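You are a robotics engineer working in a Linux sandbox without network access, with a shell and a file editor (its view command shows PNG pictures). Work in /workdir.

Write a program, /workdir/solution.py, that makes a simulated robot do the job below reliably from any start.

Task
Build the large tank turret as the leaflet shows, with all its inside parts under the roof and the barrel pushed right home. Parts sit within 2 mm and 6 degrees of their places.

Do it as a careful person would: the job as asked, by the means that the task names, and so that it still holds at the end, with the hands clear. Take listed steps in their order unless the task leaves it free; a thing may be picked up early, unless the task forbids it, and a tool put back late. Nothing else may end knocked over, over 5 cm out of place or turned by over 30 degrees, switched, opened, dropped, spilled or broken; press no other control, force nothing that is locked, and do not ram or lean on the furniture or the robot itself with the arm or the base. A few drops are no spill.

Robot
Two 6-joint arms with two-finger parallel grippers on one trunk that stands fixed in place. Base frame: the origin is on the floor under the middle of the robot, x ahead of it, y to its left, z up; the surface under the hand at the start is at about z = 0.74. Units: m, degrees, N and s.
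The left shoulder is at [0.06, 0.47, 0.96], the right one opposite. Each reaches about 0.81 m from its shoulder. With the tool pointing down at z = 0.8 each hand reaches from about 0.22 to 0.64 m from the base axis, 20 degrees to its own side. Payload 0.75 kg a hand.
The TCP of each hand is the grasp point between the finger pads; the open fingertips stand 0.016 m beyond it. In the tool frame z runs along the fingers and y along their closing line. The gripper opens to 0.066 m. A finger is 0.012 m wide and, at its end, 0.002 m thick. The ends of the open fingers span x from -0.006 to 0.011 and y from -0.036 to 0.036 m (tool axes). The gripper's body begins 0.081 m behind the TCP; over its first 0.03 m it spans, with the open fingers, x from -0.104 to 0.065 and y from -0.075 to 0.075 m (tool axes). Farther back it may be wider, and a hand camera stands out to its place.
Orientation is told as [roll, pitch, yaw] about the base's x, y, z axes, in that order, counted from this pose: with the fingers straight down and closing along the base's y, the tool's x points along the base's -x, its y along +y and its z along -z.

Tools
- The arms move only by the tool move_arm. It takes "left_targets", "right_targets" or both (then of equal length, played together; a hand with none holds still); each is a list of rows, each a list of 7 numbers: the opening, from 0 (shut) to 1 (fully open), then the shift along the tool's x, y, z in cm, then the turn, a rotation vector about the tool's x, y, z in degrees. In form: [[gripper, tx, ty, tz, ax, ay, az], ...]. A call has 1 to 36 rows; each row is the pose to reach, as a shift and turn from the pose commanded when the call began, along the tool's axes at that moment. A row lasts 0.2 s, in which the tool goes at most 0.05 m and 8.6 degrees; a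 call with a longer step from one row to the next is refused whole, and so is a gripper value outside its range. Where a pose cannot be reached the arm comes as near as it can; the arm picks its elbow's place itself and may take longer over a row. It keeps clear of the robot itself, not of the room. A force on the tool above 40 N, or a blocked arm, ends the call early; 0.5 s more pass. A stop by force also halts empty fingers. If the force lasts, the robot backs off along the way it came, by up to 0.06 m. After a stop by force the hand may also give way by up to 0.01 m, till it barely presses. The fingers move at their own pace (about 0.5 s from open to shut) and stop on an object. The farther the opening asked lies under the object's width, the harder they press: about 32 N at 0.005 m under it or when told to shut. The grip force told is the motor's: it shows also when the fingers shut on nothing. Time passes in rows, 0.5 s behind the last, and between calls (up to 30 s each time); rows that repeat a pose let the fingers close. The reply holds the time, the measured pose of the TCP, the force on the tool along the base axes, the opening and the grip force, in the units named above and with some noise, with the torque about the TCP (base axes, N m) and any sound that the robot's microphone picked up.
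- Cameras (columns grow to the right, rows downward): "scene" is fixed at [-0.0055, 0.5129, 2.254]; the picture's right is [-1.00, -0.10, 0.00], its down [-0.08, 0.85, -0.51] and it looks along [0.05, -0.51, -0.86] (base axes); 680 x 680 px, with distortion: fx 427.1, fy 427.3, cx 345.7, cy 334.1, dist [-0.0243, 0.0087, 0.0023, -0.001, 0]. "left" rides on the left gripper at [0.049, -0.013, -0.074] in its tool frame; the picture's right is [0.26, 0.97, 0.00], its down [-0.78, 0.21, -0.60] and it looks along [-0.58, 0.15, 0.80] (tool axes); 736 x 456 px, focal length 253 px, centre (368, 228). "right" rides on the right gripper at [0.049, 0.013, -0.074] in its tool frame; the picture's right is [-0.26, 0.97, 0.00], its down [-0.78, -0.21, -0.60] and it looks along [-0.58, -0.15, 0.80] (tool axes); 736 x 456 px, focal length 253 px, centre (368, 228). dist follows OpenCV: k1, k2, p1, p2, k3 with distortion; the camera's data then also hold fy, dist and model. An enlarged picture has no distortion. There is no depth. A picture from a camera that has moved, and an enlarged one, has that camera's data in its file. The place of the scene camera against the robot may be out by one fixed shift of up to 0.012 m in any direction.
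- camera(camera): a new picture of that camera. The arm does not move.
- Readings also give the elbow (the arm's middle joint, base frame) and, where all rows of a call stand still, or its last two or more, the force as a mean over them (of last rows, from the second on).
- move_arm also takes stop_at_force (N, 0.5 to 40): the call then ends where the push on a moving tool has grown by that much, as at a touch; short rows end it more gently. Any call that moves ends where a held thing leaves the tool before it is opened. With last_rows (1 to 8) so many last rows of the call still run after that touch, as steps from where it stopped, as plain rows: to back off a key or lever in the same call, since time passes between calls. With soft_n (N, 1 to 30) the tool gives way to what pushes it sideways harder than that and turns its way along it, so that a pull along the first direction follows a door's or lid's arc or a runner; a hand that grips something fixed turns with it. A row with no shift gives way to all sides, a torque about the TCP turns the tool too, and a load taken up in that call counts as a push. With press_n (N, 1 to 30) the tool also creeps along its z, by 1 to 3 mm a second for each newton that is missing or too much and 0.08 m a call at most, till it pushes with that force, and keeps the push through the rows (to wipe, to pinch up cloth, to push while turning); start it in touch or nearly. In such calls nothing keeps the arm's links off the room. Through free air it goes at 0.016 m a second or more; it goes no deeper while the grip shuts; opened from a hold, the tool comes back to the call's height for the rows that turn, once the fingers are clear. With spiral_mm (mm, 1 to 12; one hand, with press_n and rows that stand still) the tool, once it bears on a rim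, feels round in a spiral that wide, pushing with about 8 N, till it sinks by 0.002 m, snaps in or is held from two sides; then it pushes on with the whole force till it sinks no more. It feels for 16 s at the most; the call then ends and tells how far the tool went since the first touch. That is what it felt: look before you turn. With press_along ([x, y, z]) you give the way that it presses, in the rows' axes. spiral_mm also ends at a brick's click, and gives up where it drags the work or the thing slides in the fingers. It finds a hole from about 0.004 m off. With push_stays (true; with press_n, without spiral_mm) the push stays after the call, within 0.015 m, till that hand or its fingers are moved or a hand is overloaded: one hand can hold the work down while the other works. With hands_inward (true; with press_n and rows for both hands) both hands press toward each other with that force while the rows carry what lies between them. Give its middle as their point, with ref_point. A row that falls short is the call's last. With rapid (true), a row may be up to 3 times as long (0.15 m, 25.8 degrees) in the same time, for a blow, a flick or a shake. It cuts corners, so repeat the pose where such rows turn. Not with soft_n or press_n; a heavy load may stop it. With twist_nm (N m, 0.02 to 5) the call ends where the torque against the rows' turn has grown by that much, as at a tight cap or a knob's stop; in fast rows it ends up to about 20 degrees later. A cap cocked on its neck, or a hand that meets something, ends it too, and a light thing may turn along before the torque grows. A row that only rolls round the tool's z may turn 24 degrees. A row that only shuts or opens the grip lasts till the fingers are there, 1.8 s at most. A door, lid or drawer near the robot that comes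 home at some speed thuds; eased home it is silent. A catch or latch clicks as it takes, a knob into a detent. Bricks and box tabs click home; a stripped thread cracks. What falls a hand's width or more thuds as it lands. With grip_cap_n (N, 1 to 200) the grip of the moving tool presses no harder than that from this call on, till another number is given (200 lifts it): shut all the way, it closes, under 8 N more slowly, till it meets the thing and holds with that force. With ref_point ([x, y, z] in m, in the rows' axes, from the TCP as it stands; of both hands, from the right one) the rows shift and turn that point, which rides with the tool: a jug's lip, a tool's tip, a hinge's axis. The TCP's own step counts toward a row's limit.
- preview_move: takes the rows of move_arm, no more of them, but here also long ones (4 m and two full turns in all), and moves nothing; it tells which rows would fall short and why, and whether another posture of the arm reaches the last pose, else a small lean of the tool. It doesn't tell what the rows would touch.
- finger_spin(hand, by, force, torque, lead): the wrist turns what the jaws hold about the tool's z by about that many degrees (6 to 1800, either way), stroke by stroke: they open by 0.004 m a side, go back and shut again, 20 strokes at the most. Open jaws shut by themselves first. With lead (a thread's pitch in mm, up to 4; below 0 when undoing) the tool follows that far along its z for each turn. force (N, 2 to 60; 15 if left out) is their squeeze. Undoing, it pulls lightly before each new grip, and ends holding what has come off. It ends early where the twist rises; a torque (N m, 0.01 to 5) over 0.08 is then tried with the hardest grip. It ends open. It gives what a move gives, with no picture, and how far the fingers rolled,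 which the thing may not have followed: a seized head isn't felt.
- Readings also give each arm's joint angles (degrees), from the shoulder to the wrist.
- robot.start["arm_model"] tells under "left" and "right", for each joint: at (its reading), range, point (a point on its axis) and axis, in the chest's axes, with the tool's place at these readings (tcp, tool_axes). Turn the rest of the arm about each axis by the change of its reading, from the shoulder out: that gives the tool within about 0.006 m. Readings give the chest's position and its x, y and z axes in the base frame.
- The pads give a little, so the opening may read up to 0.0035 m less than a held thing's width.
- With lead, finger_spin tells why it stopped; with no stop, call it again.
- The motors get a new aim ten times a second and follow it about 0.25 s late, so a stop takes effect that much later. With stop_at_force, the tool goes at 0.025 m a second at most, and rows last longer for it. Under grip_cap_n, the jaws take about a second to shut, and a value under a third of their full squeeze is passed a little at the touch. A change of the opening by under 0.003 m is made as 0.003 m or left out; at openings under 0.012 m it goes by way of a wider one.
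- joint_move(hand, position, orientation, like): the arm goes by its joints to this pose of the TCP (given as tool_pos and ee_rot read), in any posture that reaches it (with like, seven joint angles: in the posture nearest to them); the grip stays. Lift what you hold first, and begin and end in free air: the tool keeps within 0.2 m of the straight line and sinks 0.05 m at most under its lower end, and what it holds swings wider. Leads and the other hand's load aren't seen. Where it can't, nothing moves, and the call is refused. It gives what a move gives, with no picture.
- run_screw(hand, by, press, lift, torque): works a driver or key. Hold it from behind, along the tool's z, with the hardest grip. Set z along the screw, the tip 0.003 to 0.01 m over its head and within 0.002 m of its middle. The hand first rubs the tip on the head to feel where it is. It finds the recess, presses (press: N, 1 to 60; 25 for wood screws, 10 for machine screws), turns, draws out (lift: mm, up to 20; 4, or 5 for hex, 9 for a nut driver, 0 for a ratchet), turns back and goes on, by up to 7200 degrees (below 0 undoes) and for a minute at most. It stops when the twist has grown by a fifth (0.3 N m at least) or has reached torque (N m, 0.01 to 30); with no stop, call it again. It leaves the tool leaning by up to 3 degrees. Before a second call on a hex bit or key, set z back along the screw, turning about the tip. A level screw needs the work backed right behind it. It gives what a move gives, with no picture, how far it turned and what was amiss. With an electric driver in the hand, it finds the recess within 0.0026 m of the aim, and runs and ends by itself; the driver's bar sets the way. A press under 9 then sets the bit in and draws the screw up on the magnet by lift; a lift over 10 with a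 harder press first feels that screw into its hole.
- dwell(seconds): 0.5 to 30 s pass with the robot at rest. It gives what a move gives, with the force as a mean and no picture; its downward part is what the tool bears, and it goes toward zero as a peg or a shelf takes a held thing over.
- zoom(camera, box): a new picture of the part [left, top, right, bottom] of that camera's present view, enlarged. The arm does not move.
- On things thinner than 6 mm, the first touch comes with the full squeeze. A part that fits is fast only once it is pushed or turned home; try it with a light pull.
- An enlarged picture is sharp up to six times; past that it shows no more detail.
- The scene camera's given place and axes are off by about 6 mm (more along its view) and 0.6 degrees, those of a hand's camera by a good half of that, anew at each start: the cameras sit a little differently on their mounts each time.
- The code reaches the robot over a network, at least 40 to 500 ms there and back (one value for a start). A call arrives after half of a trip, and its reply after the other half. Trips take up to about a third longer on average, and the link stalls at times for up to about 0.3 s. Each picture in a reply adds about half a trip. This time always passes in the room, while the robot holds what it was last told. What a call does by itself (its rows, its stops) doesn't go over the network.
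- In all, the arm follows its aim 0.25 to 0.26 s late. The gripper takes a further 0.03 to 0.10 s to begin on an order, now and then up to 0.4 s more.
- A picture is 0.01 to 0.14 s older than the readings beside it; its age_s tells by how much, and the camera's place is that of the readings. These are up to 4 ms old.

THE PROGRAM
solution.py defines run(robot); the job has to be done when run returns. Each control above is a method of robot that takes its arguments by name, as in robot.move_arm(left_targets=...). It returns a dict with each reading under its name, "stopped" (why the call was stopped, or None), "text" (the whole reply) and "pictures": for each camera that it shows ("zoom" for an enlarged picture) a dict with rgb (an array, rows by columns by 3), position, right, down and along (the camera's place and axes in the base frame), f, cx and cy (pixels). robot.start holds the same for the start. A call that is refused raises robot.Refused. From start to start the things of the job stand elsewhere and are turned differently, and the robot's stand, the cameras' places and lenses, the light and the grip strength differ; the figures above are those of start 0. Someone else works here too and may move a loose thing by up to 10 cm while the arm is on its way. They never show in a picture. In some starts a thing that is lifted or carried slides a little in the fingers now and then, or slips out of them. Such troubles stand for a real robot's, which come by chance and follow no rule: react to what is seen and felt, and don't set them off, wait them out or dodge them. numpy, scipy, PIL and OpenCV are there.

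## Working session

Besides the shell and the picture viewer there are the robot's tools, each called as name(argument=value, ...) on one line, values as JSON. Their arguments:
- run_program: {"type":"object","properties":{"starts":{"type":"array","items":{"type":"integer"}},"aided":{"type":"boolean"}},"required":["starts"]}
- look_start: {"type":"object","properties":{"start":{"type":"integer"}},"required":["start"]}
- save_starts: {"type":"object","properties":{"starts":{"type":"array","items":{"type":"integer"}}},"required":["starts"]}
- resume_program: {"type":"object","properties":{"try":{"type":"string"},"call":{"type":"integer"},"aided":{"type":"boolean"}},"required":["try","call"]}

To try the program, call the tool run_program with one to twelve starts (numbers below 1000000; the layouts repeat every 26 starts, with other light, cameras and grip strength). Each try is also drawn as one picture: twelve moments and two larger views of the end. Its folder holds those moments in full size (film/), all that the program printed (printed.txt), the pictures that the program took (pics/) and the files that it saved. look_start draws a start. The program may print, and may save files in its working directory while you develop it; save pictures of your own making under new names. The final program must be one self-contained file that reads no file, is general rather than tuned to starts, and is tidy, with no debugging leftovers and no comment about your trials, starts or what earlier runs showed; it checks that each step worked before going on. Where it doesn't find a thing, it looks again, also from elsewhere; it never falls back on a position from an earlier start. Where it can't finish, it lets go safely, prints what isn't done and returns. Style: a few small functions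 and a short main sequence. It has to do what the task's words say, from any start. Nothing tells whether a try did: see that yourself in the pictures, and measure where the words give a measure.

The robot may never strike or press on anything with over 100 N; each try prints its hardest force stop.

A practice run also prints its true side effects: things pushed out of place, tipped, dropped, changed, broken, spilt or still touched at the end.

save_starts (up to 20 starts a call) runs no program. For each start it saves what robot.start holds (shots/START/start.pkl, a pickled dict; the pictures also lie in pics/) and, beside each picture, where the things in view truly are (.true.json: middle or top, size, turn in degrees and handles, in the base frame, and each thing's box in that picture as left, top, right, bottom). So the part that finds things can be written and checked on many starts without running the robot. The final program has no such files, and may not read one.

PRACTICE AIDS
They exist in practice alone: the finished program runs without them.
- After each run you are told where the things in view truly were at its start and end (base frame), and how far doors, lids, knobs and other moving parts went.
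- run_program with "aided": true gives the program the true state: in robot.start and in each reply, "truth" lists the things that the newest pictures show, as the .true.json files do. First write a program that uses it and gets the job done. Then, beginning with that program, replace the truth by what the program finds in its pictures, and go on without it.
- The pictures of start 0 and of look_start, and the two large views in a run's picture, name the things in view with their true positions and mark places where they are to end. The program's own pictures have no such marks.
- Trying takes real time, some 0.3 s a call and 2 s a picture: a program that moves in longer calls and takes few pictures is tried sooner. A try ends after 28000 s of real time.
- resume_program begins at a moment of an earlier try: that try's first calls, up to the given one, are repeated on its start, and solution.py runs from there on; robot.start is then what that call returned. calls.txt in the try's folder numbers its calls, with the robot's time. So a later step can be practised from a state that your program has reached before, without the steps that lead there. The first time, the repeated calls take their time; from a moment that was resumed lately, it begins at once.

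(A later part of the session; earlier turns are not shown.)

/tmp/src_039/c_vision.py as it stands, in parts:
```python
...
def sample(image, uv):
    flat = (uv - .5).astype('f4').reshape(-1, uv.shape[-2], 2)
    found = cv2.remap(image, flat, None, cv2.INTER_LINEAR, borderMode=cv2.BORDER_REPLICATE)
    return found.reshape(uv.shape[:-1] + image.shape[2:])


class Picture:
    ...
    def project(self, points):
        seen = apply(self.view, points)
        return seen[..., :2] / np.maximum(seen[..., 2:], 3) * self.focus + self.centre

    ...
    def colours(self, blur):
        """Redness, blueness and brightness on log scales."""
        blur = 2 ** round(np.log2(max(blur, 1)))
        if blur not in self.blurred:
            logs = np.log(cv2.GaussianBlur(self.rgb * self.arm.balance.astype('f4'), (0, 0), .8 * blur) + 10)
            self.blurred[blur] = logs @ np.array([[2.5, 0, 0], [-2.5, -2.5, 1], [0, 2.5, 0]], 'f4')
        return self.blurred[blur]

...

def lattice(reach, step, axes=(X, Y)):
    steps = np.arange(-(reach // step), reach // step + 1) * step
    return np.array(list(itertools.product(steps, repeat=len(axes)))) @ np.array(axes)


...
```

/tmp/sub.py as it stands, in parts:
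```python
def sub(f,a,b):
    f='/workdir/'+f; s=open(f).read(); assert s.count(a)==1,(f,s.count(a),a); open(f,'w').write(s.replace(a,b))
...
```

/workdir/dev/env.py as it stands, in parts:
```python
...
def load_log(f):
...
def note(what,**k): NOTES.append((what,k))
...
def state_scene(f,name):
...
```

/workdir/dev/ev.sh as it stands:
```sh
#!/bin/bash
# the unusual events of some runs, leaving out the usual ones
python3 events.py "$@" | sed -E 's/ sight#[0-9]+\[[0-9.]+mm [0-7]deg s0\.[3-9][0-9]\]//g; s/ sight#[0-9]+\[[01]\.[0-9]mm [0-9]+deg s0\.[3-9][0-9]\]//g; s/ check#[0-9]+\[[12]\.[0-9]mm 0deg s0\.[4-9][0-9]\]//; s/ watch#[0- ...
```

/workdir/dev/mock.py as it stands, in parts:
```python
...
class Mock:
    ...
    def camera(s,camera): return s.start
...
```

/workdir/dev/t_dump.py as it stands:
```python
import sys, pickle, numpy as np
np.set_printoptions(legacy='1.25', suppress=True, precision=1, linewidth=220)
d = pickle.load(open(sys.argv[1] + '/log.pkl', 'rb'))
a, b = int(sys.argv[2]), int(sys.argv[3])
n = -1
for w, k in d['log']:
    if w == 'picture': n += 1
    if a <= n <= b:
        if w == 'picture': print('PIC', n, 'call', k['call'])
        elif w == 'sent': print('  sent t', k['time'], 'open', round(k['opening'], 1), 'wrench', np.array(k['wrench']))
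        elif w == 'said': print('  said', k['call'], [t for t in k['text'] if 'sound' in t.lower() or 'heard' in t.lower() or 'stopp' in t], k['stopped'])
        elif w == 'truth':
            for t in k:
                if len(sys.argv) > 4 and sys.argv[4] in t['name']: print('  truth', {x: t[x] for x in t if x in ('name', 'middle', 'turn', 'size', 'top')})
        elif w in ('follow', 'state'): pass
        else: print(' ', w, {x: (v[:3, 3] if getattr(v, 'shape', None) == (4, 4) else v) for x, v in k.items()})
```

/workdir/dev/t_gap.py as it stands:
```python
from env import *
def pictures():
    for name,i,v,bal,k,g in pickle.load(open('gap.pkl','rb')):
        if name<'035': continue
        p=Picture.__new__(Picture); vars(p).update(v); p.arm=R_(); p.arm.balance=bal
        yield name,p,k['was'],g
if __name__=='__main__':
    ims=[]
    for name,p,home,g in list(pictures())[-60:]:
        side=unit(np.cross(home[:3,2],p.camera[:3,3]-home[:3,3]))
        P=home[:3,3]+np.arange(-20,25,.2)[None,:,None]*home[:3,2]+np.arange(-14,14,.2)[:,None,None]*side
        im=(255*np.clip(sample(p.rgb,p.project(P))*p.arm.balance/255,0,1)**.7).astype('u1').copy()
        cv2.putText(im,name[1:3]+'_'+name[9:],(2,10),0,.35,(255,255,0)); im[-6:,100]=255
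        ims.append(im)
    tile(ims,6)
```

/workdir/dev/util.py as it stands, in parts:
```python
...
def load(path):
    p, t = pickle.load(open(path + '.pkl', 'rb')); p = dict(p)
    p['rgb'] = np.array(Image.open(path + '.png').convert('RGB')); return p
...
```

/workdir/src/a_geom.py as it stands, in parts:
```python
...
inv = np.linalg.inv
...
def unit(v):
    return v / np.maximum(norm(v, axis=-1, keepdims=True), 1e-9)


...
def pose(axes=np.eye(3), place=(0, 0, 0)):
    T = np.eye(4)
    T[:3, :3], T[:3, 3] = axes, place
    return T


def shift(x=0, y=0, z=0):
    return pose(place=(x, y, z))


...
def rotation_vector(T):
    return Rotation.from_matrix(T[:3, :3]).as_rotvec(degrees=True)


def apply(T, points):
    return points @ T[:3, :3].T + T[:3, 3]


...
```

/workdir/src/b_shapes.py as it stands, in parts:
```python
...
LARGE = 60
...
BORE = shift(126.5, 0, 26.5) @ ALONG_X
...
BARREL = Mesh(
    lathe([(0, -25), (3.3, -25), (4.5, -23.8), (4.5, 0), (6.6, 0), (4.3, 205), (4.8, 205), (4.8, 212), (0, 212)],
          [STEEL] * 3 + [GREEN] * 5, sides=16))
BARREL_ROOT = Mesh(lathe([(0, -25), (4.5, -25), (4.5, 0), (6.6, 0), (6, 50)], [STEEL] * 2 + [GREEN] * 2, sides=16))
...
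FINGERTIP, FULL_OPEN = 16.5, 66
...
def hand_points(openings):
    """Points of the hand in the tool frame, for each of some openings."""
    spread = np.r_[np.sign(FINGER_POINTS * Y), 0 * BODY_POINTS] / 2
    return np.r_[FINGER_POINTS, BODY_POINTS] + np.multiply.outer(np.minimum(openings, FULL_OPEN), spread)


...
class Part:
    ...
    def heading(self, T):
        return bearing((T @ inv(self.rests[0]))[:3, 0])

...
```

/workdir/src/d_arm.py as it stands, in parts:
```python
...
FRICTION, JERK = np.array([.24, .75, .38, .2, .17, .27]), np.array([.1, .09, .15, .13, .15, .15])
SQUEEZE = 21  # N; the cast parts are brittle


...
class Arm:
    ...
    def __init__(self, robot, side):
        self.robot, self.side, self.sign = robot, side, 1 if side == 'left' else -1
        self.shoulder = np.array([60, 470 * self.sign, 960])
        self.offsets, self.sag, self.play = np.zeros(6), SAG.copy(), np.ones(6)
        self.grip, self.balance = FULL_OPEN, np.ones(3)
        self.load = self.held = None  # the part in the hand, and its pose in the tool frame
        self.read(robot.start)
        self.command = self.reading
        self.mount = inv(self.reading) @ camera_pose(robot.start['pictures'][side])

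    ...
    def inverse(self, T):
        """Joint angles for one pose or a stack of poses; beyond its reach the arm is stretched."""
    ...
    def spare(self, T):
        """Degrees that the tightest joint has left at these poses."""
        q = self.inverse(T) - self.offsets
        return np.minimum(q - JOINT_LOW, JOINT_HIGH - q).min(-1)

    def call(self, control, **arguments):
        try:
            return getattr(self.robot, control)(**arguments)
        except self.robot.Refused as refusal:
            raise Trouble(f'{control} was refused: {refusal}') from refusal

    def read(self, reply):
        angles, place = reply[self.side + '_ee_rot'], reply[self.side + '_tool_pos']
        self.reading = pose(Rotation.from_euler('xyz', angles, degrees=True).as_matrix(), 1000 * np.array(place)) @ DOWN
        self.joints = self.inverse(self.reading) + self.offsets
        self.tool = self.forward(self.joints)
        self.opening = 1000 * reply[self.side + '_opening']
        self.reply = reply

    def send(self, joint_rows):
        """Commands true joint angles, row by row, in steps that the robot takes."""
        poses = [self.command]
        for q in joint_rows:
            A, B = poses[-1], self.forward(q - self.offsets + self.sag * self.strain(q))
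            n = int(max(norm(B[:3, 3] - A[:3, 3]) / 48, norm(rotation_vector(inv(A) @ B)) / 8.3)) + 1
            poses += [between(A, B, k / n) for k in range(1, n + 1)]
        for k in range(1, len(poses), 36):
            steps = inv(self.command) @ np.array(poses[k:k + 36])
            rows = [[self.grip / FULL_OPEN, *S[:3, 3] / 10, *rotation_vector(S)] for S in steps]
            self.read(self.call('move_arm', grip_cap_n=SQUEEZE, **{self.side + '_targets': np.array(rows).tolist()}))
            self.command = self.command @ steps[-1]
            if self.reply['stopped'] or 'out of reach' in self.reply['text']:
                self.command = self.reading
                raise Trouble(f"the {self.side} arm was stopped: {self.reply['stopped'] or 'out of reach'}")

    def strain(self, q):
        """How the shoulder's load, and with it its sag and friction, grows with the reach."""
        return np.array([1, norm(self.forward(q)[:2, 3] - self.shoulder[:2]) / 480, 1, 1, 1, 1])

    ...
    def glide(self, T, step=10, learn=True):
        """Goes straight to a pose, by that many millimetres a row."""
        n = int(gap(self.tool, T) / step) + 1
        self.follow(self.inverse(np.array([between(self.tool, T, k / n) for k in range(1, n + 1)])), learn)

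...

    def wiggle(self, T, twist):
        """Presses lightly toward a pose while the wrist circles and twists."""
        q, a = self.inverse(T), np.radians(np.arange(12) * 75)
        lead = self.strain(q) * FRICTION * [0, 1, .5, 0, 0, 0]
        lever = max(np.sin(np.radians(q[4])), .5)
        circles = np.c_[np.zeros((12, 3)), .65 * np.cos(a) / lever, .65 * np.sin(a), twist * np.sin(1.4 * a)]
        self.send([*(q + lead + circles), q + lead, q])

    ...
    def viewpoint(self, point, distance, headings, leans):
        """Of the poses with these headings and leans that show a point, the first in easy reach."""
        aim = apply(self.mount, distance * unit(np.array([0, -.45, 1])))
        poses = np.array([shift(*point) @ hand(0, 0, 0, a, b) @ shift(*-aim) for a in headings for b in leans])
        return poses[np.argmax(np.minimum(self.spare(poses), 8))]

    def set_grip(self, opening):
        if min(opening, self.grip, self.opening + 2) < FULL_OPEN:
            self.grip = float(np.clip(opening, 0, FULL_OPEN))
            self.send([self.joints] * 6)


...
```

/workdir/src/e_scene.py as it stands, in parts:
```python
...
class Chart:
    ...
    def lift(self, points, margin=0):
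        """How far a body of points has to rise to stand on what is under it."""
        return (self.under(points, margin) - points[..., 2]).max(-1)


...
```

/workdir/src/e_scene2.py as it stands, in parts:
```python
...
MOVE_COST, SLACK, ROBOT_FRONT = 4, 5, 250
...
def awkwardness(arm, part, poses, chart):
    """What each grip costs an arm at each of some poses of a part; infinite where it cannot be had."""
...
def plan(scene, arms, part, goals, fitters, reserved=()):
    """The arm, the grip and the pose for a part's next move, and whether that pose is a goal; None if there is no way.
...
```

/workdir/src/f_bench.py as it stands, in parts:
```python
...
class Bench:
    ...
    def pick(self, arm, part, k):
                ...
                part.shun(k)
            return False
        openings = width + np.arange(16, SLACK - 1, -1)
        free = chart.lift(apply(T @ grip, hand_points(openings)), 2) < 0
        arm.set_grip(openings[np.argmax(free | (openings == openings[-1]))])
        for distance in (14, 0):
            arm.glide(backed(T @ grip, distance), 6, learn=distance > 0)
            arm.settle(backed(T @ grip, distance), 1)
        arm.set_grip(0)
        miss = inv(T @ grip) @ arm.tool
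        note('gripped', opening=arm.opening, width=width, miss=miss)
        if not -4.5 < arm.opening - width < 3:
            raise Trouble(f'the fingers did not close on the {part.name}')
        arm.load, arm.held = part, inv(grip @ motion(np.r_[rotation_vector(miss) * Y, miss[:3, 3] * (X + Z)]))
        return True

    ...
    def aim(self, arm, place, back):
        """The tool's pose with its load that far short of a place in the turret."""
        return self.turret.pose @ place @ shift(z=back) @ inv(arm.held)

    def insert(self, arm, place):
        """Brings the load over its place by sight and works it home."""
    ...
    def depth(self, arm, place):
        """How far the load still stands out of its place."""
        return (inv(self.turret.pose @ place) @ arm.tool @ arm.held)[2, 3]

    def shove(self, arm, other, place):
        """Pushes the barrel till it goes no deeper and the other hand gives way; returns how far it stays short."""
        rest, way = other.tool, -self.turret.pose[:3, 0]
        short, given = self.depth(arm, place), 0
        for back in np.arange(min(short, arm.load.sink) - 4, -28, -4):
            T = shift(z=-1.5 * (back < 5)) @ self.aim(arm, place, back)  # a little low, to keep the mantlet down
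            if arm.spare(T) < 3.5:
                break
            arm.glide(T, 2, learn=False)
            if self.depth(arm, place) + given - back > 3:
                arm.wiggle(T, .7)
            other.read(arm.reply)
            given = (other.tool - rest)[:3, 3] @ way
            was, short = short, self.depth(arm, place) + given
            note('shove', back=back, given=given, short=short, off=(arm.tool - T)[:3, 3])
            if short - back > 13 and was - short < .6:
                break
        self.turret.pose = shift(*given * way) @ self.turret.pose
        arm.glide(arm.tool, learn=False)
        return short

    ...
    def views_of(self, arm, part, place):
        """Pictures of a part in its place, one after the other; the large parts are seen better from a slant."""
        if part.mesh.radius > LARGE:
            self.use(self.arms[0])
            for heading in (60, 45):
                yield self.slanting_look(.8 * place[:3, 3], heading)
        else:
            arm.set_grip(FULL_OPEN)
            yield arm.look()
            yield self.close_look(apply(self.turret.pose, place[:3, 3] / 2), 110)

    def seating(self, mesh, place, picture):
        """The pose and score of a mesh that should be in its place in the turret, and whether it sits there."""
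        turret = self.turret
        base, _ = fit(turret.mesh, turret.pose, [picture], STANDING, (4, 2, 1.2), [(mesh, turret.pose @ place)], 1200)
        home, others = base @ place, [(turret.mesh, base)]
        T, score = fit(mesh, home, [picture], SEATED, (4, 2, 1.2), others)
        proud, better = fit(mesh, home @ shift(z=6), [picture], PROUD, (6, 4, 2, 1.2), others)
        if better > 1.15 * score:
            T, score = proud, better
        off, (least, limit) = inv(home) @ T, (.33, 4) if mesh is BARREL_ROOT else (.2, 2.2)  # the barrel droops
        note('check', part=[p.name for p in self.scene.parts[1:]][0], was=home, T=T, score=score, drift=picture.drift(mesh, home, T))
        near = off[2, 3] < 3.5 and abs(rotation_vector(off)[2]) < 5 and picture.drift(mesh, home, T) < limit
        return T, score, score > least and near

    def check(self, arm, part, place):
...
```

```bash
cd /workdir; python3 - <<'EOF'
import sys; sys.path.insert(0,'/tmp')
from sub import sub
sub('src/f_bench.py','''        short, given = self.depth(arm, place), 0
        for back in np.arange(min(short, arm.load.sink) - 4, -28, -4):
            T = shift(z=-1.5 * (back < 5)) @ self.aim(arm, place, back)  # a little low, to keep the mantlet down
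            if arm.spare(T) < 3.5:
                break
            arm.glide(T, 2, learn=False)
            if self.depth(arm, place) + given - back > 3:
                arm.wiggle(T, .7)
''','''        short, given, raised = self.depth(arm, place), 0, 0
        for back in np.arange(min(short, arm.load.sink) - 4, -28, -4):
            T = shift(z=-1.5 * (short < 6)) @ self.aim(arm, place, back)  # low at the end, to keep the mantlet down
            if arm.spare(T) < 3.5:
                break
            arm.glide(shift(z=raised) @ T, 2, learn=False)
            if self.depth(arm, place) + given - back > 3:
                arm.wiggle(shift(z=raised) @ T, .7, down=short < 6)
''')
sub('src/f_bench.py','''            note('shove', back=back, given=given, short=short, off=(arm.tool - T)[:3, 3])
''','''            raised = np.clip(raised + .6 * (T - arm.tool)[2, 3], 0, 4) * (short > 3)  # the arm sinks as it pushes
            note('shove', back=back, given=given, short=short, off=(arm.tool - T)[:3, 3], raised=raised)
''')
sub('src/d_arm.py','''    def wiggle(self, T, twist):
        """Presses lightly toward a pose while the wrist circles and twists."""
        q, a = self.inverse(T), np.radians(np.arange(12) * 75)
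        lead = self.strain(q) * FRICTION * [0, 1, .5, 0, 0, 0]
''','''    def wiggle(self, T, twist, down=True):
        """Presses lightly toward a pose, and if wanted downward, while the wrist circles and twists."""
        q, a = self.inverse(T), np.radians(np.arange(12) * 75)
        lead = self.strain(q) * FRICTION * [0, 1, .5, 0, 0, 0] * down
''')
sub('src/d_arm.py','''SQUEEZE = 21  # N; the cast parts are brittle
''','''GENTLE, FIRM = 21, 40  # limits of the grip (N); the small cast parts are brittle
''')
sub('src/d_arm.py','''        self.grip, self.balance = FULL_OPEN, np.ones(3)
''','''        self.grip, self.limit, self.balance = FULL_OPEN, GENTLE, np.ones(3)
''')
sub('src/d_arm.py','''            rows = [[self.grip / FULL_OPEN, *S[:3, 3] / 10, *rotation_vector(S)] for S in steps]
            self.read(self.call('move_arm', grip_cap_n=SQUEEZE, **{self.side + '_targets': np.array(rows).tolist()}))
''','''            rows = np.array([[self.grip / FULL_OPEN, *S[:3, 3] / 10, *rotation_vector(S)] for S in steps])
            self.read(self.call('move_arm', grip_cap_n=self.limit, **{self.side + '_targets': rows.tolist()}))
''')
sub('src/f_bench.py','''        arm.set_grip(0)
        miss = inv(T @ grip) @ arm.tool
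''','''        arm.limit = FIRM if part.mesh.radius > LARGE else GENTLE
        arm.set_grip(0)
        miss = inv(T @ grip) @ arm.tool
''')
sub('src/f_bench.py','''            for heading in (60, 45):
                yield''','''            for heading in (85, 78) if part.mesh is BARREL else (60, 45):
                yield''')
sub('src/c_vision.py','''def lattice(reach''','''def bare_spigot(T, picture):
    """How many millimetres of steel show along a barrel that should be home, at pose T, in the green mantlet."""
    toward = unit(apply(inv(T), picture.camera[:3, 3]) * [1, 1, 0])
    line = apply(T, 4.5 * toward + np.outer(np.arange(-10, 40, .25), Z))
    blueness = sample(picture.colours(1), picture.project(line))[:, 1]
    return np.clip((blueness - np.median(blueness) - .1) / .6, 0, 1).sum() / 4


def lattice(reach''')
sub('src/f_bench.py','''        return T, score, score > least and near
''','''        note('spigot', bare=bare_spigot(home, picture) if mesh is BARREL_ROOT else 0)
        return T, score, score > least and near and not (mesh is BARREL_ROOT and bare_spigot(home, picture) > 1.3)
''')
EOF
cd dev; cat > t_gap2.py <<'EOF'
from t_gap import *
for name,p,home,g in pictures(): print(name, round(bare_spigot(home,p),2))
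EOF
python3 t_gap2.py | sort -k2 -n -r | head -5
cat > t_view85.py <<'EOF'
from env import *
for f in sorted(glob.glob('../runs/03[789]_start*'))[:30]:
    try: arms,S,res=state_scene(f,'barrel')
    except Exception as e: print(f,e); continue
    t=S.parts[0]; left=arms[0]; point=apply(t.pose,.8*BORE[:3,3]); out=[]
    for h in (85,78):
        T=left.viewpoint(point,300,t.heading(t.pose)+h+np.array([0,-15,15,-30]),(35,30,25))
        c=apply(inv(t.pose@BORE),(T@left.mount)[:3,3]); out+=[round(np.degrees(np.arctan2(c[2],np.hypot(c[0],c[1])))),round(float(left.spare(T))),T[:3,3].round()]
    print(f[8:],round(t.heading(t.pose)),*out)
EOF
python3 t_view85.py
```

```text
043_start96 17.16
044_start109 3.38
043_start95 0.54
043_start98 0.51
040_start83 0.33
037_start40 -110 -5 27 [235. 156. 942.] -10 21 [242. 171. 942.]
037_start41 -121 -5 15 [281. 168. 942.] -10 11 [291. 181. 942.]
037_start46 -111 -6 28 [231. 163. 945.] -11 22 [239. 178. 945.]
037_start50 -100 -5 35 [232. 167. 941.] -10 29 [238. 183. 941.]
037_start51 -91 -5 42 [210. 116. 942.] -11 36 [212. 134. 942.]
037_start52 -119 -5 16 [275. 182. 938.] -11 11 [285. 196. 938.]
037_start53 -111 -5 25 [233. 164. 940.] -11 19 [240. 178. 940.]
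037_start54 -112 -6 27 [215. 167. 943.] -11 21 [224. 182. 943.]
037_start55 -109 -5 29 [227. 155. 942.] -10 22 [234. 170. 942.]
037_start56 -80 -6 44 [228.  29. 941.] -11 49 [227.  46. 941.]
037_start57 -110 -6 25 [253. 170. 943.] -11 18 [261. 185. 943.]
037_start58 -119 -5 15 [286. 179. 943.] -11 10 [295. 193. 943.]
038_start59 -110 -5 24 [254. 161. 944.] -10 18 [261. 175. 944.]
038_start60 -111 -5 26 [229. 167. 940.] -10 19 [238. 182. 940.]
038_start61 -110 -5 26 [227. 150. 941.] -10 19 [235. 164. 941.]
038_start62 -99 -5 36 [225. 139. 942.] -10 30 [229. 156. 942.]
038_start63 -109 -5 19 [275. 170. 938.] -11 13 [282. 184. 938.]
038_start64 -119 -6 14 [262. 184. 943.] -11 8 [272. 199. 943.]
038_start65 -100 -5 37 [199. 132. 938.] -10 31 [204. 149. 938.]
038_start66 -110 -5 25 [242. 171. 939.] -11 18 [250. 185. 939.]
038_start67 -123 -5 15 [274. 176. 943.] -11 10 [285. 188. 943.]
038_start68 -122 -5 14 [282. 194. 943.] -10 10 [292. 207. 943.]
038_start69 -109 -5 26 [231. 175. 942.] -10 20 [238. 189. 942.]
038_start70 -109 -6 28 [231. 160. 941.] -11 22 [239. 174. 941.]
039_start71 -120 -5 14 [278. 205. 946.] -10 10 [288. 218. 946.]
039_start72 -112 -6 27 [231. 169. 944.] -11 21 [239. 184. 944.]
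039_start73 -111 -6 28 [223. 161. 946.] -11 21 [231. 176. 946.]
039_start74 -110 -5 27 [240. 107. 938.] -10 20 [247. 122. 938.]
039_start75 -108 -5 28 [225.  93. 936.] -11 21 [231. 108. 936.]
039_start76 -101 -5 34 [249. 138. 941.] -10 28 [254. 153. 941.]
```

```bash
cd /workdir; python3 - <<'EOF'
import sys; sys.path.insert(0,'/tmp')
from sub import sub
sub('src/c_vision.py','''    line = apply(T, 4.5 * toward + np.outer(np.arange(-10, 40, .25), Z))
    blueness = sample(picture.colours(1), picture.project(line))[:, 1]
    return np.clip((blueness - np.median(blueness) - .1) / .6, 0, 1).sum() / 4
''','''    depths = np.arange(-14, 16, .25)
    blueness = sample(picture.colours(1), picture.project(apply(T, 4.5 * toward + np.outer(depths, Z))))[:, 1]
    return np.clip((blueness - np.median(blueness[depths < -2]) - .12) / .6, 0, 1).sum() / 4
''')
EOF
cd dev; python3 t_gap2.py | sort -k2 -n -r | head -5; ./ev.sh ../runs/044_start126 | cut -c1-220 | head -40; cat t_grip.py
```

```text
044_start109 4.33
043_start96 3.38
044_start105 0.74
043_start102 0.22
037_start57 0.21
044_start126: site9 P(rack) P(seat) pick#29[16.5mm 0deg s0.12] !!#29 the seat is no longer where it was!! site4 P(shell) !!#46 dropped on purpose!! site4 P(shell)
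  rack@195: P sight#68[2.1mm 7deg s0.27]www I1.1  check#69[0.6mm 0deg s0.27]
  breech@341: P sight#86[4.0mm 30deg s0.30] !!#86 the left arm was stopped: stopped in row 9 (left hand): the held thing left!! !!#101 there seems to be no way to take the breech!! !!#116 there seems to be no way to take
from env import *
for spec in sys.argv[1:]:
    run, a = spec.split(':'); a = int(a); run = run.replace('_', '_start')
    D = pickle.load(open(f'../runs/{run}/log.pkl', 'rb')); L = D['log']; n = -1
    arms, pics, notes, B = load_log('../runs/' + run); arm = pics[a].arm; T = None
    print(run)
    for w, k in L:
        if w == 'picture': n += 1
        if n == a:
            if w == 'pick': T = k['T'] @ k['grip']; print(' ', k['part'], arm.side, 'q', arm.inverse(T).round(), 'spare', arm.spare(T).round(1))
            if w == 'sent' and T is not None: P = arm.forward(k['joints']); print('  cmd-is', (k['command'] - k['sag'] - k['joints']).round(1), 'off', (P - T)[:3, 3].round(1), np.array(k['wrench'][:3]), round(k['opening'], 1))
```

```bash
cd /workdir; python3 - <<'EOF'
import sys; sys.path.insert(0,'/tmp')
from sub import sub
sub('src/c_vision.py','''    depths = np.arange(-14, 16, .25)
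    blueness = sample(picture.colours(1), picture.project(apply(T, 4.5 * toward + np.outer(depths, Z))))[:, 1]
    return np.clip((blueness - np.median(blueness[depths < -2]) - .12) / .6, 0, 1).sum() / 4
''','''    line = apply(T, 4.5 * toward + np.outer(np.arange(-16, 26, .25), Z))
    blueness = sample(picture.colours(1), picture.project(line))[:, 1]
    return np.clip((blueness - np.median(blueness) - .12) / .6, 0, 1).sum() / 4
''')
EOF
cd dev; python3 t_gap2.py | sort -k2 -n -r | head -5; python3 t_dump.py ../runs/044_start126 84 87 | grep -v "said [0-9]* \[\] None" | cut -c1-250 | head -40; python3 t_grip.py 044_126:85; PX=480 python3 multi.py 60 044_126:85,86,101
```

```text
043_start96 13.09
044_start109 3.68
043_start102 0.02
044_start122 0.0
044_start113 0.0
PIC 84 call 341
  watch {'was': array([400.1, 153.4, 747.6]), 'T': array([400.3, 153.6, 746.9]), 'score': 0.45126479713760326}
  check {'part': 'seat', 'was': array([376.5, 176.5, 751.2]), 'T': array([376.6, 176.5, 750.6]), 'score': 0.6994248777145513, 'drift': 0.48683705989725734}
  part {'part': 'breech', 'call': 341}
  plan {'part': 'breech', 'total': 36.43799340342467}
  sent t 840.8 open 65.5 wrench [ 1.9 -1.1 -0.7  0.1  0.1  0. ]
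  sent t 844.9 open 65.5 wrench [ 6.6 -2.1 -1.7  0.1  0.1  0.1]
  sent t 846.7 open 65.5 wrench [-8.3  2.3  0.1 -0.  -0.1  0. ]
PIC 85 call 345
  pick {'part': 'breech', 'was': array([671. , 240.8, 751.6]), 'T': array([672.4, 240.2, 752. ]), 'score': 0.40251591968230505, 'grip': array([ 0. , 13.1, -1.9])}
  sent t 849.2 open 55.6 wrench [ 0.7  0.3 -0.5  0.   0.   0. ]
  sent t 851.8 open 55.6 wrench [ 7.8 -4.2 -1.3  0.   0.1  0.1]
  nudge {'miss': 2.225412783325947}
  sent t 854.0 open 55.6 wrench [ 0.8 -1.5 -1.5 -0.1 -0.1  0.1]
  nudge {'miss': 2.0450166340355715}
  sent t 856.2 open 55.6 wrench [ 5.6 -2.7 -2.1  0.   0.2  0.1]
  nudge {'miss': 0.72381290182799}
  sent t 858.2 open 55.6 wrench [ 1.   0.3 -1.7 -0.  -0.2 -0. ]
  nudge {'miss': 1.6377991025674639}
  sent t 860.6 open 55.6 wrench [ 4.5 -2.6 -1.6  0.   0.1  0.1]
  nudge {'miss': 0.6749824167762645}
  sent t 862.5 open 39.2 wrench [ 0.7  1.   0.6 -0.   0.1  0. ]
  gripped {'opening': 39.199999999999996, 'width': 40, 'miss': array([-1.1, -0.2, -0.6])}
  sent t 864.5 open 39.2 wrench [ 8.2 -3.  -1.9  0.   0.2 -0. ]
PIC 86 call 354
  sight {'part': 'breech', 'was': array([673.5, 239.2, 774.7]), 'T': array([677.7, 231.3, 776.9]), 'score': 0.3049249076520226, 'opening': 39.199999999999996}
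  said 355 ['stopped in row 9 (left hand): the held thing left the tool; the commanded pose is now the measured one'] stopped in row 9 (left hand): the held thing left the tool; the commanded pose is now the measured one
  trouble {'text': 'the left arm was stopped: stopped in row 9 (left hand): the held thing left the tool; the commanded pose is now the measured one'}
  sent t 869.8 open 0.0 wrench [ 0.   0.7 -5.3 -0.  -0.1 -0.1]
  sent t 871.8 open 5.9 wrench [ 1.7  0.1 -5.5 -0.  -0.1 -0.1]
  sent t 878.1 open 5.9 wrench [-2.4  1.4 -1.2 -0.1 -0.1  0. ]
  sent t 880.8 open 66.1 wrench [ 3.1  0.4 -0.6 -0.   0.1  0.1]
  sent t 883.9 open 65.7 wrench [-2.3 -0.3 -2.7 -0.1 -0.1  0.1]
  sent t 885.6 open 65.7 wrench [ 3.1  0.2 -0.8 -0.1  0.  -0.1]
PIC 87 call 364
  sent t 888.9 open 65.7 wrench [ 2.1 -0.3 -1.1 -0.1 -0.  -0.1]
044_start126
  breech left q [-20.  55.  67.  -2.  23.  -1.] spare 7.0
  cmd-is [ 0.  -0.   0.2 -0.2 -0.1  0.2] off [-2.1  2.1 46.6] [ 0.7  0.3 -0.5] 55.6
  cmd-is [-0.  -0.   0.4  0.  -0.1 -0.1] off [ 2.  -0.2 16.2] [ 7.8 -4.2 -1.3] 55.6
  cmd-is [-0.   0.1 -0.3  0.9 -0.1 -0.9] off [-1.8  0.  13.8] [ 0.8 -1.5 -1.5] 55.6
  cmd-is [-0.  -0.1  0.1  0.1 -0.   0.2] off [ 0.5  0.3 15.1] [ 5.6 -2.7 -2.1] 55.6
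  cmd-is [-0.1  0.1 -0.1 -0.7 -0.1  0.4] off [ 0.1  1.6 -0. ] [ 1.   0.3 -1.7] 55.6
  cmd-is [-0.   0.   0.   0.5  0.1 -0.5] off [ 0.3 -0.3  0.9] [ 4.5 -2.6 -1.6] 55.6
  cmd-is [ 0.   0.  -0.  -0.1  0.1  0. ] off [ 0.5 -0.3  1.1] [0.7 1.  0.6] 39.2
  cmd-is [ 0.   0.1  0.4 -0.1 -0.4  0. ] off [ 1.6 -1.1 23.8] [ 8.2 -3.  -1.9] 39.2
```

View /workdir/pics/sheet.png

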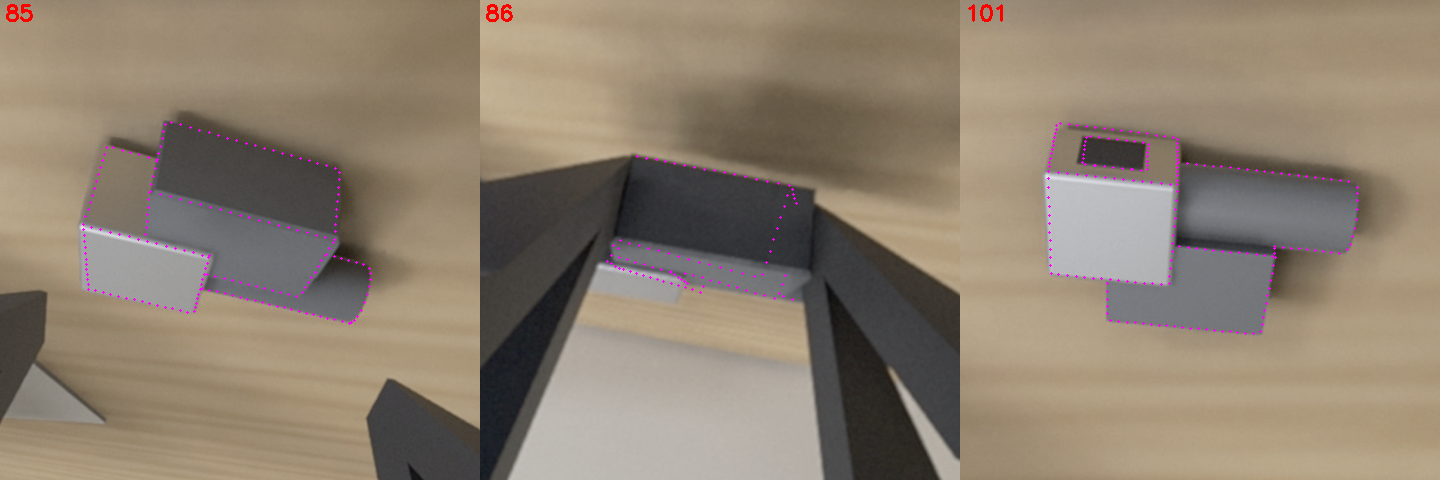

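```bash
cd /workdir/dev; cat ../src/e_scene.py | sed -n 1,161p; cat > t_breech.py <<'EOF'
from env import *
arms,S,res=state_scene('../runs/044_start126','breech')
_,pics,notes,B=load_log('../runs/044_start126')
part=[p for p in S.parts if p.name=='breech'][0]
poses=[part.pose]+[k['T'] for w,k,i in notes if w=='search' and k['best']=='breech' and i>95][:1]
chart=S.chart(part); arm=arms[0]
for P in poses:
    print('pose',apply(P,part.mesh.middle),P[:3,0],P[:3,2])
    c=awkwardness(arm,part,P[None],chart)[0]
    tools=P@part.grips; sp=np.minimum(arm.spare(tools),arm.spare(shift(z=50)@tools)); sp0=arm.spare(tools)
    for k in np.argsort(-sp0*(tools[:,2,2]<-.4))[:22]:
        pts=apply(tools[k],hand_points(part.widths[k]+SLACK))
        print(k,part.widths[k],'cost',round(c[k],1),'spare',round(sp0[k],1),round(sp[k],1),'z',tools[k,:3,2],'low',pts[:,2].min().round(1),'lift',chart.lift(pts[None]).round(1),arm.inverse(tools[k]).round())
EOF
python3 t_breech.py
```

```text
# ---------------------------------------------------------------- finding the parts

CELL = 2
PLAN = lattice(600, CELL).reshape(601, 601, 3)[160:450]  # points of the board's plane, in the board's frame
# How far a fit may move a thing: degrees about the base axes, and millimetres along them.
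RESTING, LEANING, ASKEW = [.4, .4, 30, 30, 30, .4], [10, 10, 30, 30, 30, 4], [30] * 6
HELD, SLID = [.2, .2, .3, .3, .3, .2], [9, 9, 9, 4, 4, 4]
STANDING, SEATED, PROUD = [.3, .3, 2, 3, 3, .7], [3, 3, 3, 1, 1, 1], [4, 4, 4, 3, 3, 1]


def stamp(mesh, T, size):
    """The outline of a mesh from above, as a square picture round its middle."""
    image = np.zeros((2 * size + 1,) * 2, 'u1')
    corners = apply(T, mesh.corners) - apply(T, mesh.middle)
    return cv2.fillConvexPoly(image, cv2.convexHull(np.round(corners[:, 1::-1] / CELL + size).astype('i4')), 1)


class Chart:
    """The heights of some placed meshes and of the table under them, by the square millimetre."""

    def __init__(self, table, things):
        self.heights = {0: np.full((900, 1500), table, 'f4')}
        faces = np.concatenate([apply(T, mesh.faces) for mesh, T in things])
        for face in faces[np.argsort(faces[..., 2].max(1))]:
            cv2.fillConvexPoly(self.heights[0], np.stack(self.cells(face)[::-1], 1), face[:, 2].max())

    @staticmethod
    def cells(points):
        return np.clip(points[..., 0] + .5, 0, 899).astype('i4'), np.clip(points[..., 1] + 750.5, 0, 1499).astype('i4')

    def under(self, points, margin=0):
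        """The greatest height within a margin of each point; with a margin below zero, the least."""
        if margin not in self.heights:
            disc = cv2.getStructuringElement(cv2.MORPH_ELLIPSE, (2 * abs(margin) + 1,) * 2)
            self.heights[margin] = (cv2.dilate if margin > 0 else cv2.erode)(self.heights[0], disc)
        return self.heights[margin][self.cells(points)]

    def lift(self, points, margin=0):
        """How far a body of points has to rise to stand on what is under it."""
        return (self.under(points, margin) - points[..., 2]).max(-1)


class Scene:
    """The board and what is known of the parts that are not yet built in."""

    def __init__(self, board, parts):
        self.board, self.parts = board, list(parts)
        self.table = board[2, 3] + TABLE - BOARD_TOP
        self.ground, self.fittings = (Chart(self.table, [(mesh, board)]) for mesh in (Mesh(BOARD.bodies[0]), BOARD))

    def chart(self, *without, more=()):
        things = [(part.mesh, part.pose) for part in self.known() if part not in without]
        return Chart(self.table, [(BOARD, self.board), (LEAFLET, self.board), (TRUNK, np.eye(4)), *things, *more])

    def grounded(self, part, T, overlap=2):
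        """The pose raised or lowered onto the table, or onto the board where it overlaps that by so much.

        The barrel may also lie on its rests."""
        ground, margin = (self.fittings, -2) if part.mesh is BARREL else (self.ground, -overlap)
        return shift(z=ground.lift(apply(T, part.points), margin)) @ T

    def lying(self, part, spot, attitude):
        return self.grounded(part, shift(*spot[:2]) @ attitude @ shift(*-part.mesh.middle))

    def slope(self, spot, reach):
        """The axis about which a thing would tip off the board's edge here, or None if the edge is out of reach."""
        place = apply(inv(self.board), spot)[:2]
        beyond = np.abs(place) - BOARD_HALF
        if abs(beyond.max()) < reach:
            return np.cross(Z, self.board[:3, beyond.argmax()] * np.sign(place[beyond.argmax()]))

    def likeliest(self, part, pictures, tried):
        """The spot and heading at which a part's colours and outline stand out best."""
        points = apply(self.board, PLAN + [0, 0, 12])
        shown, weight = 0, 1e-3
        for picture in pictures:
            colours, uv = picture.colours(1), picture.project(points)
            maps = np.dstack([np.max([likeness(colours, paint) for paint in paints], 0)
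                              for paints in (part.colours, [WOOD, BLUE])])
            for x0, x1, y0, y1, z in FITTINGS:
                picture.cover(box(x0, x1, y0, y1, 0, z, WOOD, self.board)[0].reshape(-1, 3), 0, maps, (0, 1))
            for other in self.known():
                picture.cover(apply(other.pose, other.mesh.corners), 3, maps, (0, 1))
            steep = (sample(picture.clear, uv) * unit(picture.camera[:3, 3] - points)[..., 2] ** 6)[..., None]
            shown, weight = shown + steep * sample(maps, uv), weight + steep
        own, ground = np.moveaxis(shown / weight, 2, 0).astype('f4')
        size, peaks = int(part.mesh.radius / CELL) + 8, []
        own *= cv2.morphologyEx(ground, cv2.MORPH_CLOSE, np.ones((size + 20,) * 2))  # only what lies on board or table
        allowed = self.chart(*self.parts).under(points) < points[..., 2] + 170
        for spot in tried:
            allowed &= norm(points - spot, axis=-1) > 20
        for heading in np.arange(0, 180, 500 / part.mesh.radius):
            inner = stamp(part.mesh, turn(Z, heading) @ part.rests[0], size)
            outer = cv2.dilate(inner, np.ones((13, 13))) - cv2.dilate(inner, np.ones((5, 5)))
            scores = cv2.filter2D(own, -1, inner / inner.sum() - outer / outer.sum()) * allowed
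            peaks.append((scores.max(), heading, scores.argmax()))
        _, heading, cell = max(peaks)
        return points.reshape(-1, 3)[cell], heading

    def known(self):
        return [part for part in self.parts if part.pose is not None]

    def lost(self):
        return [part for part in self.parts if part.pose is None]

    def on_turret(self, part, T):
        turret = self.parts[0]
        if part is turret or turret.pose is None:
            return False
        return Chart(0, [(turret.mesh, turret.pose)]).under(apply(T, part.points), -2).max() > 0

    def refit(self, part, T, pictures):
        """Fits a loose part to pictures: lying flat, leaning on the board's edge, or resting on other things."""
        others = self.near(T, part)

        def fitted(P, overlap, *freedoms):
            for freedom, reaches in zip(freedoms, ((5, 2.5), (2.5, 1.5))):
                P, score = fit(part.mesh, self.grounded(part, P, overlap), pictures, freedom, reaches, others, 300)
            return P, score

        flat = fitted(part.laid_flat(T), 7, RESTING, RESTING)
        if part.fell_from is not None or self.on_turret(part, T):
            return best([flat, fit(part.mesh, T, pictures, SLID, others=others)])
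        if np.ptp(self.fittings.under(apply(T, part.points), -2)) == 0 and flat[1] > .4:
            return flat
        leaning = fitted(T, 2, LEANING, LEANING[:5] + [part.mesh.radius / 30])
        return leaning if leaning[1] > 1.1 * flat[1] else flat

    def near(self, T, part):
        """The meshes and poses of the things next to a part."""
        middle = apply(T, part.mesh.middle)
        return [(p.mesh, p.pose) for p in self.known() if p is not part
                and norm(apply(p.pose, p.mesh.middle) - middle) < p.mesh.radius + part.mesh.radius + 20]

    def identify(self, part, pictures, spot, heading):
        """The pose near a spot in which a part fits the pictures (a close one first) best, and its score."""
        axis, large, found = self.slope(spot, part.mesh.radius), part.mesh.radius > LARGE, []
        tips = [np.eye(4)] + ([] if axis is None or large else [turn(axis, 15), turn(axis, 30)])
        for k, rest in enumerate(part.rests):
            period = 360 / part.turns if abs(rest[2, 2]) > .999 else 360
            headings = np.arange(0, period, min(15, 240 / part.mesh.radius))
            if large:
                headings = heading + np.r_[-6:7:2, 174:187:2]
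            shifts = lattice(16 + part.mesh.radius / 8, 2)
            rough = [slide(part.mesh, self.lying(part, spot, tip @ turn(Z, a) @ rest), pictures[0], shifts, 1.5)
                     for tip in tips for a in headings]
            found += [self.refit(part, T, pictures) for T in leading(rough, 2 if k else 6)]
        return best((T, score * (1 if part.is_upright(T, .75) else .85)) for T, score in found)  # upright is likelier

    def fallen(self, part, pictures, spot):
        """The same for a large part that has fallen near a spot, and may lie askew on other things."""
        tips = [np.eye(4)] + [turn(apply(turn(Z, a), X), tilt) for a in range(0, 360, 45) for tilt in (10, 20, 30)]
        attitudes = [turn(Z, part.heading(part.fell_from) + a) @ part.rests[0] for a in range(-32, 33, 8)]
        shifts = np.concatenate([lattice(60, 5) + z * Z for z in (0, 18, 36, 54)])
        rough = [slide(part.mesh, self.lying(part, spot, tip @ attitude), pictures[0], shifts, 3)
                 for tip in tips for attitude in attitudes]
        T, _ = best(fit(part.mesh, T, pictures, ASKEW, (9, 6, 4, 2.5), self.near(T, part), 300)
                    for T in leading(rough, 12))
        return self.refit(part, T, pictures)
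pose [689.23 236.72 751.59] [ 0.33  0.94 -0.02] [ 0.94 -0.33  0.  ]
94 40 cost 5.5 spare 7.5 7.5 z [ 0.54 -0.21 -0.82] low 745.7 lift [-6.1] [-20.  55.  67.  -1.  23.  -1.]
92 40 cost inf spare 6.5 6.5 z [ 0.39 -0.16 -0.9 ] low 746.2 lift [24.8] [-20.  60.  52.  -1.  43.  -1.]
100 16 cost inf spare 4.8 4.8 z [ 0.49 -0.48 -0.73] low 738.9 lift [7.8] [-11.  62.  57. -47.  31. -42.]
103 16 cost inf spare 1.5 1.5 z [ 0.41 -0.61 -0.68] low 735.9 lift [7.] [ -9.  65.  52. -55.  41. 145.]
101 16 cost inf spare 0.3 0.3 z [ 0.41 -0.61 -0.68] low 722.6 lift [17.] [ -8.  66.  50. -54.  42. -35.]
0 24 cost inf spare -43.8 -46.9 z [-0.94  0.33 -0.  ] low 670.6 lift [353.3] [-21.  92.  11.  -6. 167. -95.]
2 24 cost inf spare -42.0 -44.6 z [-0.98  0.2  -0.  ] low 670.3 lift [353.4] [ -19.   92.   11.  -30.  165. -118.]
1 24 cost inf spare -43.0 -45.9 z [-0.89  0.46 -0.01] low 671.0 lift [353.3] [-23.  92.  11.  19. 166. -70.]
8 24 cost inf spare -26.8 -27.9 z [-0.97 -0.25  0.01] low 669.3 lift [70.4] [ -13.   92.   11.  -67.  150. -152.]
9 24 cost inf spare -25.8 -25.8 z [-0.47  0.89 -0.02] low 673.0 lift [353.6] [-31.  92.  11.  68. 145. -25.]
10 24 cost inf spare -26.4 -26.4 z [-0.92 -0.4   0.01] low 669.1 lift [70.6] [ -11.   93.   11.  -72.  143. -156.]
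3 24 cost inf spare -39.9 -42.2 z [-0.82  0.58 -0.01] low 671.4 lift [353.3] [-25.  92.  11.  39. 163. -51.]
4 24 cost inf spare -38.3 -40.3 z [-1.    0.06  0.  ] low 669.9 lift [353.4] [ -17.   92.   11.  -47.  161. -134.]
5 24 cost inf spare -34.9 -36.6 z [-0.72  0.7  -0.01] low 671.9 lift [353.2] [-27.  92.  11.  53. 158. -38.]
6 24 cost inf spare -32.9 -34.4 z [-1.   -0.1   0.01] low 669.5 lift [70.1] [ -15.   92.   11.  -59.  156. -145.]
7 24 cost inf spare -29.0 -30.3 z [-0.6   0.8  -0.02] low 672.4 lift [353.3] [-29.  92.  11.  62. 152. -30.]
16 24 cost inf spare -38.0 -39.9 z [-1.    0.06  0.  ] low 671.0 lift [353.4] [-17.  92.  11. -48. 161.  45.]
17 24 cost inf spare -40.2 -42.5 z [-0.82  0.58 -0.01] low 672.4 lift [353.3] [-25.  92.  11.  38. 163. 128.]
18 24 cost inf spare -32.6 -34.0 z [-1.   -0.1   0.01] low 670.6 lift [353.5] [-15.  92.  11. -60. 155.  34.]
19 24 cost inf spare -35.2 -37.0 z [-0.72  0.7  -0.01] low 672.8 lift [353.5] [-27.  92.  11.  52. 158. 141.]
20 24 cost inf spare -26.4 -27.5 z [-0.97 -0.25  0.01] low 670.3 lift [353.4] [-13.  92.  11. -67. 149.  28.]
21 24 cost inf spare -29.3 -30.7 z [-0.6   0.8  -0.02] low 673.3 lift [353.3] [-29.  92.  11.  61. 152. 150.]
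pose [687.91 260.11 752.98] [ 0.18  0.98 -0.11] [-0.98  0.19  0.01]
185 16 cost inf spare 11.2 9.5 z [ 0.85  0.07 -0.52] low 716.4 lift [31.3] [-24.  55.  83. 118.  27. 136.]
201 16 cost inf spare 9.0 9.0 z [ 0.47 -0.59 -0.65] low 731.2 lift [9.8] [ -7.  57.  70. -70.  35. 155.]
197 16 cost inf spare 8.9 8.9 z [ 0.53 -0.46 -0.71] low 729.0 lift [10.7] [ -9.  55.  73. -62.  25. -33.]
193 16 cost inf spare 8.4 8.4 z [ 0.68 -0.61 -0.41] low 699.5 lift [46.1] [  -7.   58.   82. -120.   37. -148.]
200 16 cost inf spare 8.3 8.3 z [ 0.53 -0.46 -0.71] low 738.1 lift [8.6] [-10.  54.  73. -62.  24. 147.]
198 16 cost inf spare 8.2 8.2 z [ 0.47 -0.59 -0.65] low 711.9 lift [27.8] [ -6.  58.  69. -69.  35. -25.]
187 16 cost inf spare 7.6 7.6 z [ 0.68 -0.61 -0.41] low 685.2 lift [54.4] [  -6.   59.   81. -119.   37.   31.]
186 16 cost inf spare 5.4 5.4 z [ 0.75 -0.47 -0.46] low 696.7 lift [43.6] [ -10.   56.   85. -136.   29.   44.]
202 16 cost inf spare 4.5 4.5 z [ 0.4  -0.71 -0.58] low 718.3 lift [21.4] [ -4.  62.  64. -73.  46. 158.]
192 16 cost inf spare 3.9 3.9 z [ 0.75 -0.47 -0.46] low 706.4 lift [41.2] [ -10.   55.   86. -137.   29. -134.]
203 16 cost 6.2 spare 3.7 3.7 z [ 0.28 -0.29 -0.91] low 741.4 lift [-1.8] [-12.  63.  47. -17.  52. -82.]
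199 16 cost inf spare 3.4 3.4 z [ 0.4  -0.71 -0.58] low 694.5 lift [45.2] [ -3.  63.  62. -72.  46. -22.]
207 16 cost inf spare 2.5 2.5 z [ 0.25 -0.42 -0.87] low 741.0 lift [-1.3] [-10.  64.  46. -28.  54. 106.]
204 16 cost inf spare 1.9 1.9 z [ 0.25 -0.42 -0.87] low 741.0 lift [-1.3] [ -9.  64.  45. -28.  54. -73.]
196 16 cost inf spare 0.8 0.8 z [ 0.58 -0.33 -0.75] low 738.4 lift [5.2] [-12.  53.  75. -45.  17. -51.]
0 24 cost inf spare -26.2 -26.2 z [ 0.98 -0.19 -0.01] low 665.1 lift [81.] [-24.  68.  83. 165.  61.  91.]
16 24 cost inf spare -28.2 -28.2 z [ 0.89 -0.45  0.02] low 666.9 lift [80.8] [ -17.   69.   83. -169.   63. -101.]
1 24 cost inf spare -12.7 -12.7 z [ 1.   -0.05 -0.02] low 666.6 lift [79.5] [-27.  68.  81. 152.  60.  98.]
2 24 cost inf spare -39.6 -39.6 z [ 0.95 -0.32  0.  ] low 663.6 lift [80.7] [-20.  68.  83. 179.  62.  85.]
3 24 cost inf spare -2.8 -2.8 z [ 1.    0.09 -0.04] low 668.3 lift [88.6] [-30.  69.  77. 138.  61. 106.]
4 24 cost inf spare -27.2 -27.2 z [ 0.89 -0.45  0.02] low 662.0 lift [81.9] [ -16.   69.   82. -168.   63.   78.]
5 24 cost inf spare -5.0 -5.0 z [ 0.97  0.24 -0.05] low 670.5 lift [86.8] [-33.  71.  70. 124.  62. 116.]
```

```bash
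cd /workdir/dev; ./ev.sh ../runs/035_start48 ../runs/039_start74 ../runs/043_start100 | grep -i "breech@\|start" | cut -c1-420; cat layouts.py | head -20; cat >> t_breech.py <<'EOF'
for P in [k['T'] for w,k,i in notes if w=='search' and k['best']=='breech' and i>95]:
    part.pose=P; c=awkwardness(arm,part,P[None],chart)[0]
    m=plan(S,arms,part,S.parts[0].pose@part.places,arms[:1],res)
    print(apply(P,part.mesh.middle),np.flatnonzero(np.isfinite(c)),m and m[1],NOTES[-1])
EOF
python3 t_breech.py | tail -9
```

```text
035_start48: search#25(radio>radio 0.13) site9 P(rack) P(seat) P(shell)
  breech@271: P P P P P pick#71[4.4mm 2deg s0.79]wwww I1.4 
039_start74: site9 P(rack) P(seat) P(shell)
  breech@261: P sight#59[9.8mm 15deg s0.14] sight#60[0.0mm 0deg s0.09] !!#60 the breech has slipped!! P pick#61[5.6mm 0deg s0.46] P P Pwwww I1.5 
043_start100: site9 P(rack) P(seat) P(shell)
  breech@245: P sight#56[9.1mm 11deg s0.19] sight#57[0.0mm 0deg s0.20] P pick#58[9.0mm 2deg s0.48] P P pick#64[26.0mm 12deg s0.48] P pick#65[3.1mm 12deg s0.75]www I1.8 
import json, numpy as np
SHORT={'model breech':'breech','model radio':'radio','stowage rack':'rack','round turret seat':'seat','turret roof':'roof','turret cupola':'cupola','wide cupola hatch':'wide','small roof hatch':'small','turret mantlet':'mantlet','model barrel':'barrel','turret project board':'board','large turret shell':'shell'}
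def things(n):
    t=json.load(open(f'/workdir/shots/{n}/pics/000_scene.true.json'))['things']
    return [(SHORT.get(x['name'],x['name']),x) for x in t]
if __name__=='__main__':
    import cv2
    W=np.full((5*300,6*520//2*2//2*1+0,3),255,'u1')
    W=np.full((7*230,4*400,3),255,'u1')
    for n in range(26):
        ox,oy=n%4*400,n//4*230
        def px(x,y): return int(ox+200-(y*1000-30)*.36), int(oy+225-(x*1000-220)*.36)
        for k,t in [a for a in things(n) if 'size' in a[1]]:
            c,s=np.array(t['centre'][:2]),np.array(t['size'][:2])/2; a=np.radians(t['yaw']); R=np.array([[np.cos(a),-np.sin(a)],[np.sin(a),np.cos(a)]])
            P=np.array([px(*(c+R@(s*d))) for d in [(1,1),(1,-1),(-1,-1),(-1,1)]])
            col=(200,120,0) if k=='board' else (0,0,255) if t['tilt']>5 and k!='mantlet' else (0,0,0)
            cv2.polylines(W,[P],True,col,1)
            if k!='board': cv2.putText(W,k[:3]+('%d'%t['tilt'] if t['tilt']>5 else ''),px(*c),0,.33,(0,120,0))
        for sy in (1,-1): cv2.circle(W[oy:oy+230,ox:ox+400],tuple(np.subtract(px(.06,.47*sy),(ox,oy)).tolist()),int(590*.36),(200,200,200))
        cv2.putText(W,str(n),(ox+3,oy+14),0,.5,(0,0,0))
5 24 cost inf spare -5.0 -5.0 z [ 0.97  0.24 -0.05] low 670.5 lift [86.8] [-33.  71.  70. 124.  62. 116.]
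[687.91 260.11 752.98] [203] None ('plan', {'part': 'breech', 'total': np.float64(inf)})
[687.67 259.95 753.08] [203] None ('plan', {'part': 'breech', 'total': np.float64(inf)})
[688.03 259.95 753.08] [203] None ('plan', {'part': 'breech', 'total': np.float64(inf)})
[686.5  260.73 753.1 ] [203 207] None ('plan', {'part': 'breech', 'total': np.float64(inf)})
[687.73 260.3  753.22] [203 207] None ('plan', {'part': 'breech', 'total': np.float64(inf)})
[688.06 260.15 752.54] [203] None ('plan', {'part': 'breech', 'total': np.float64(inf)})
[688.22 259.87 753.39] [203] None ('plan', {'part': 'breech', 'total': np.float64(inf)})
[687.62 260.17 753.13] [203] None ('plan', {'part': 'breech', 'total': np.float64(inf)})
```

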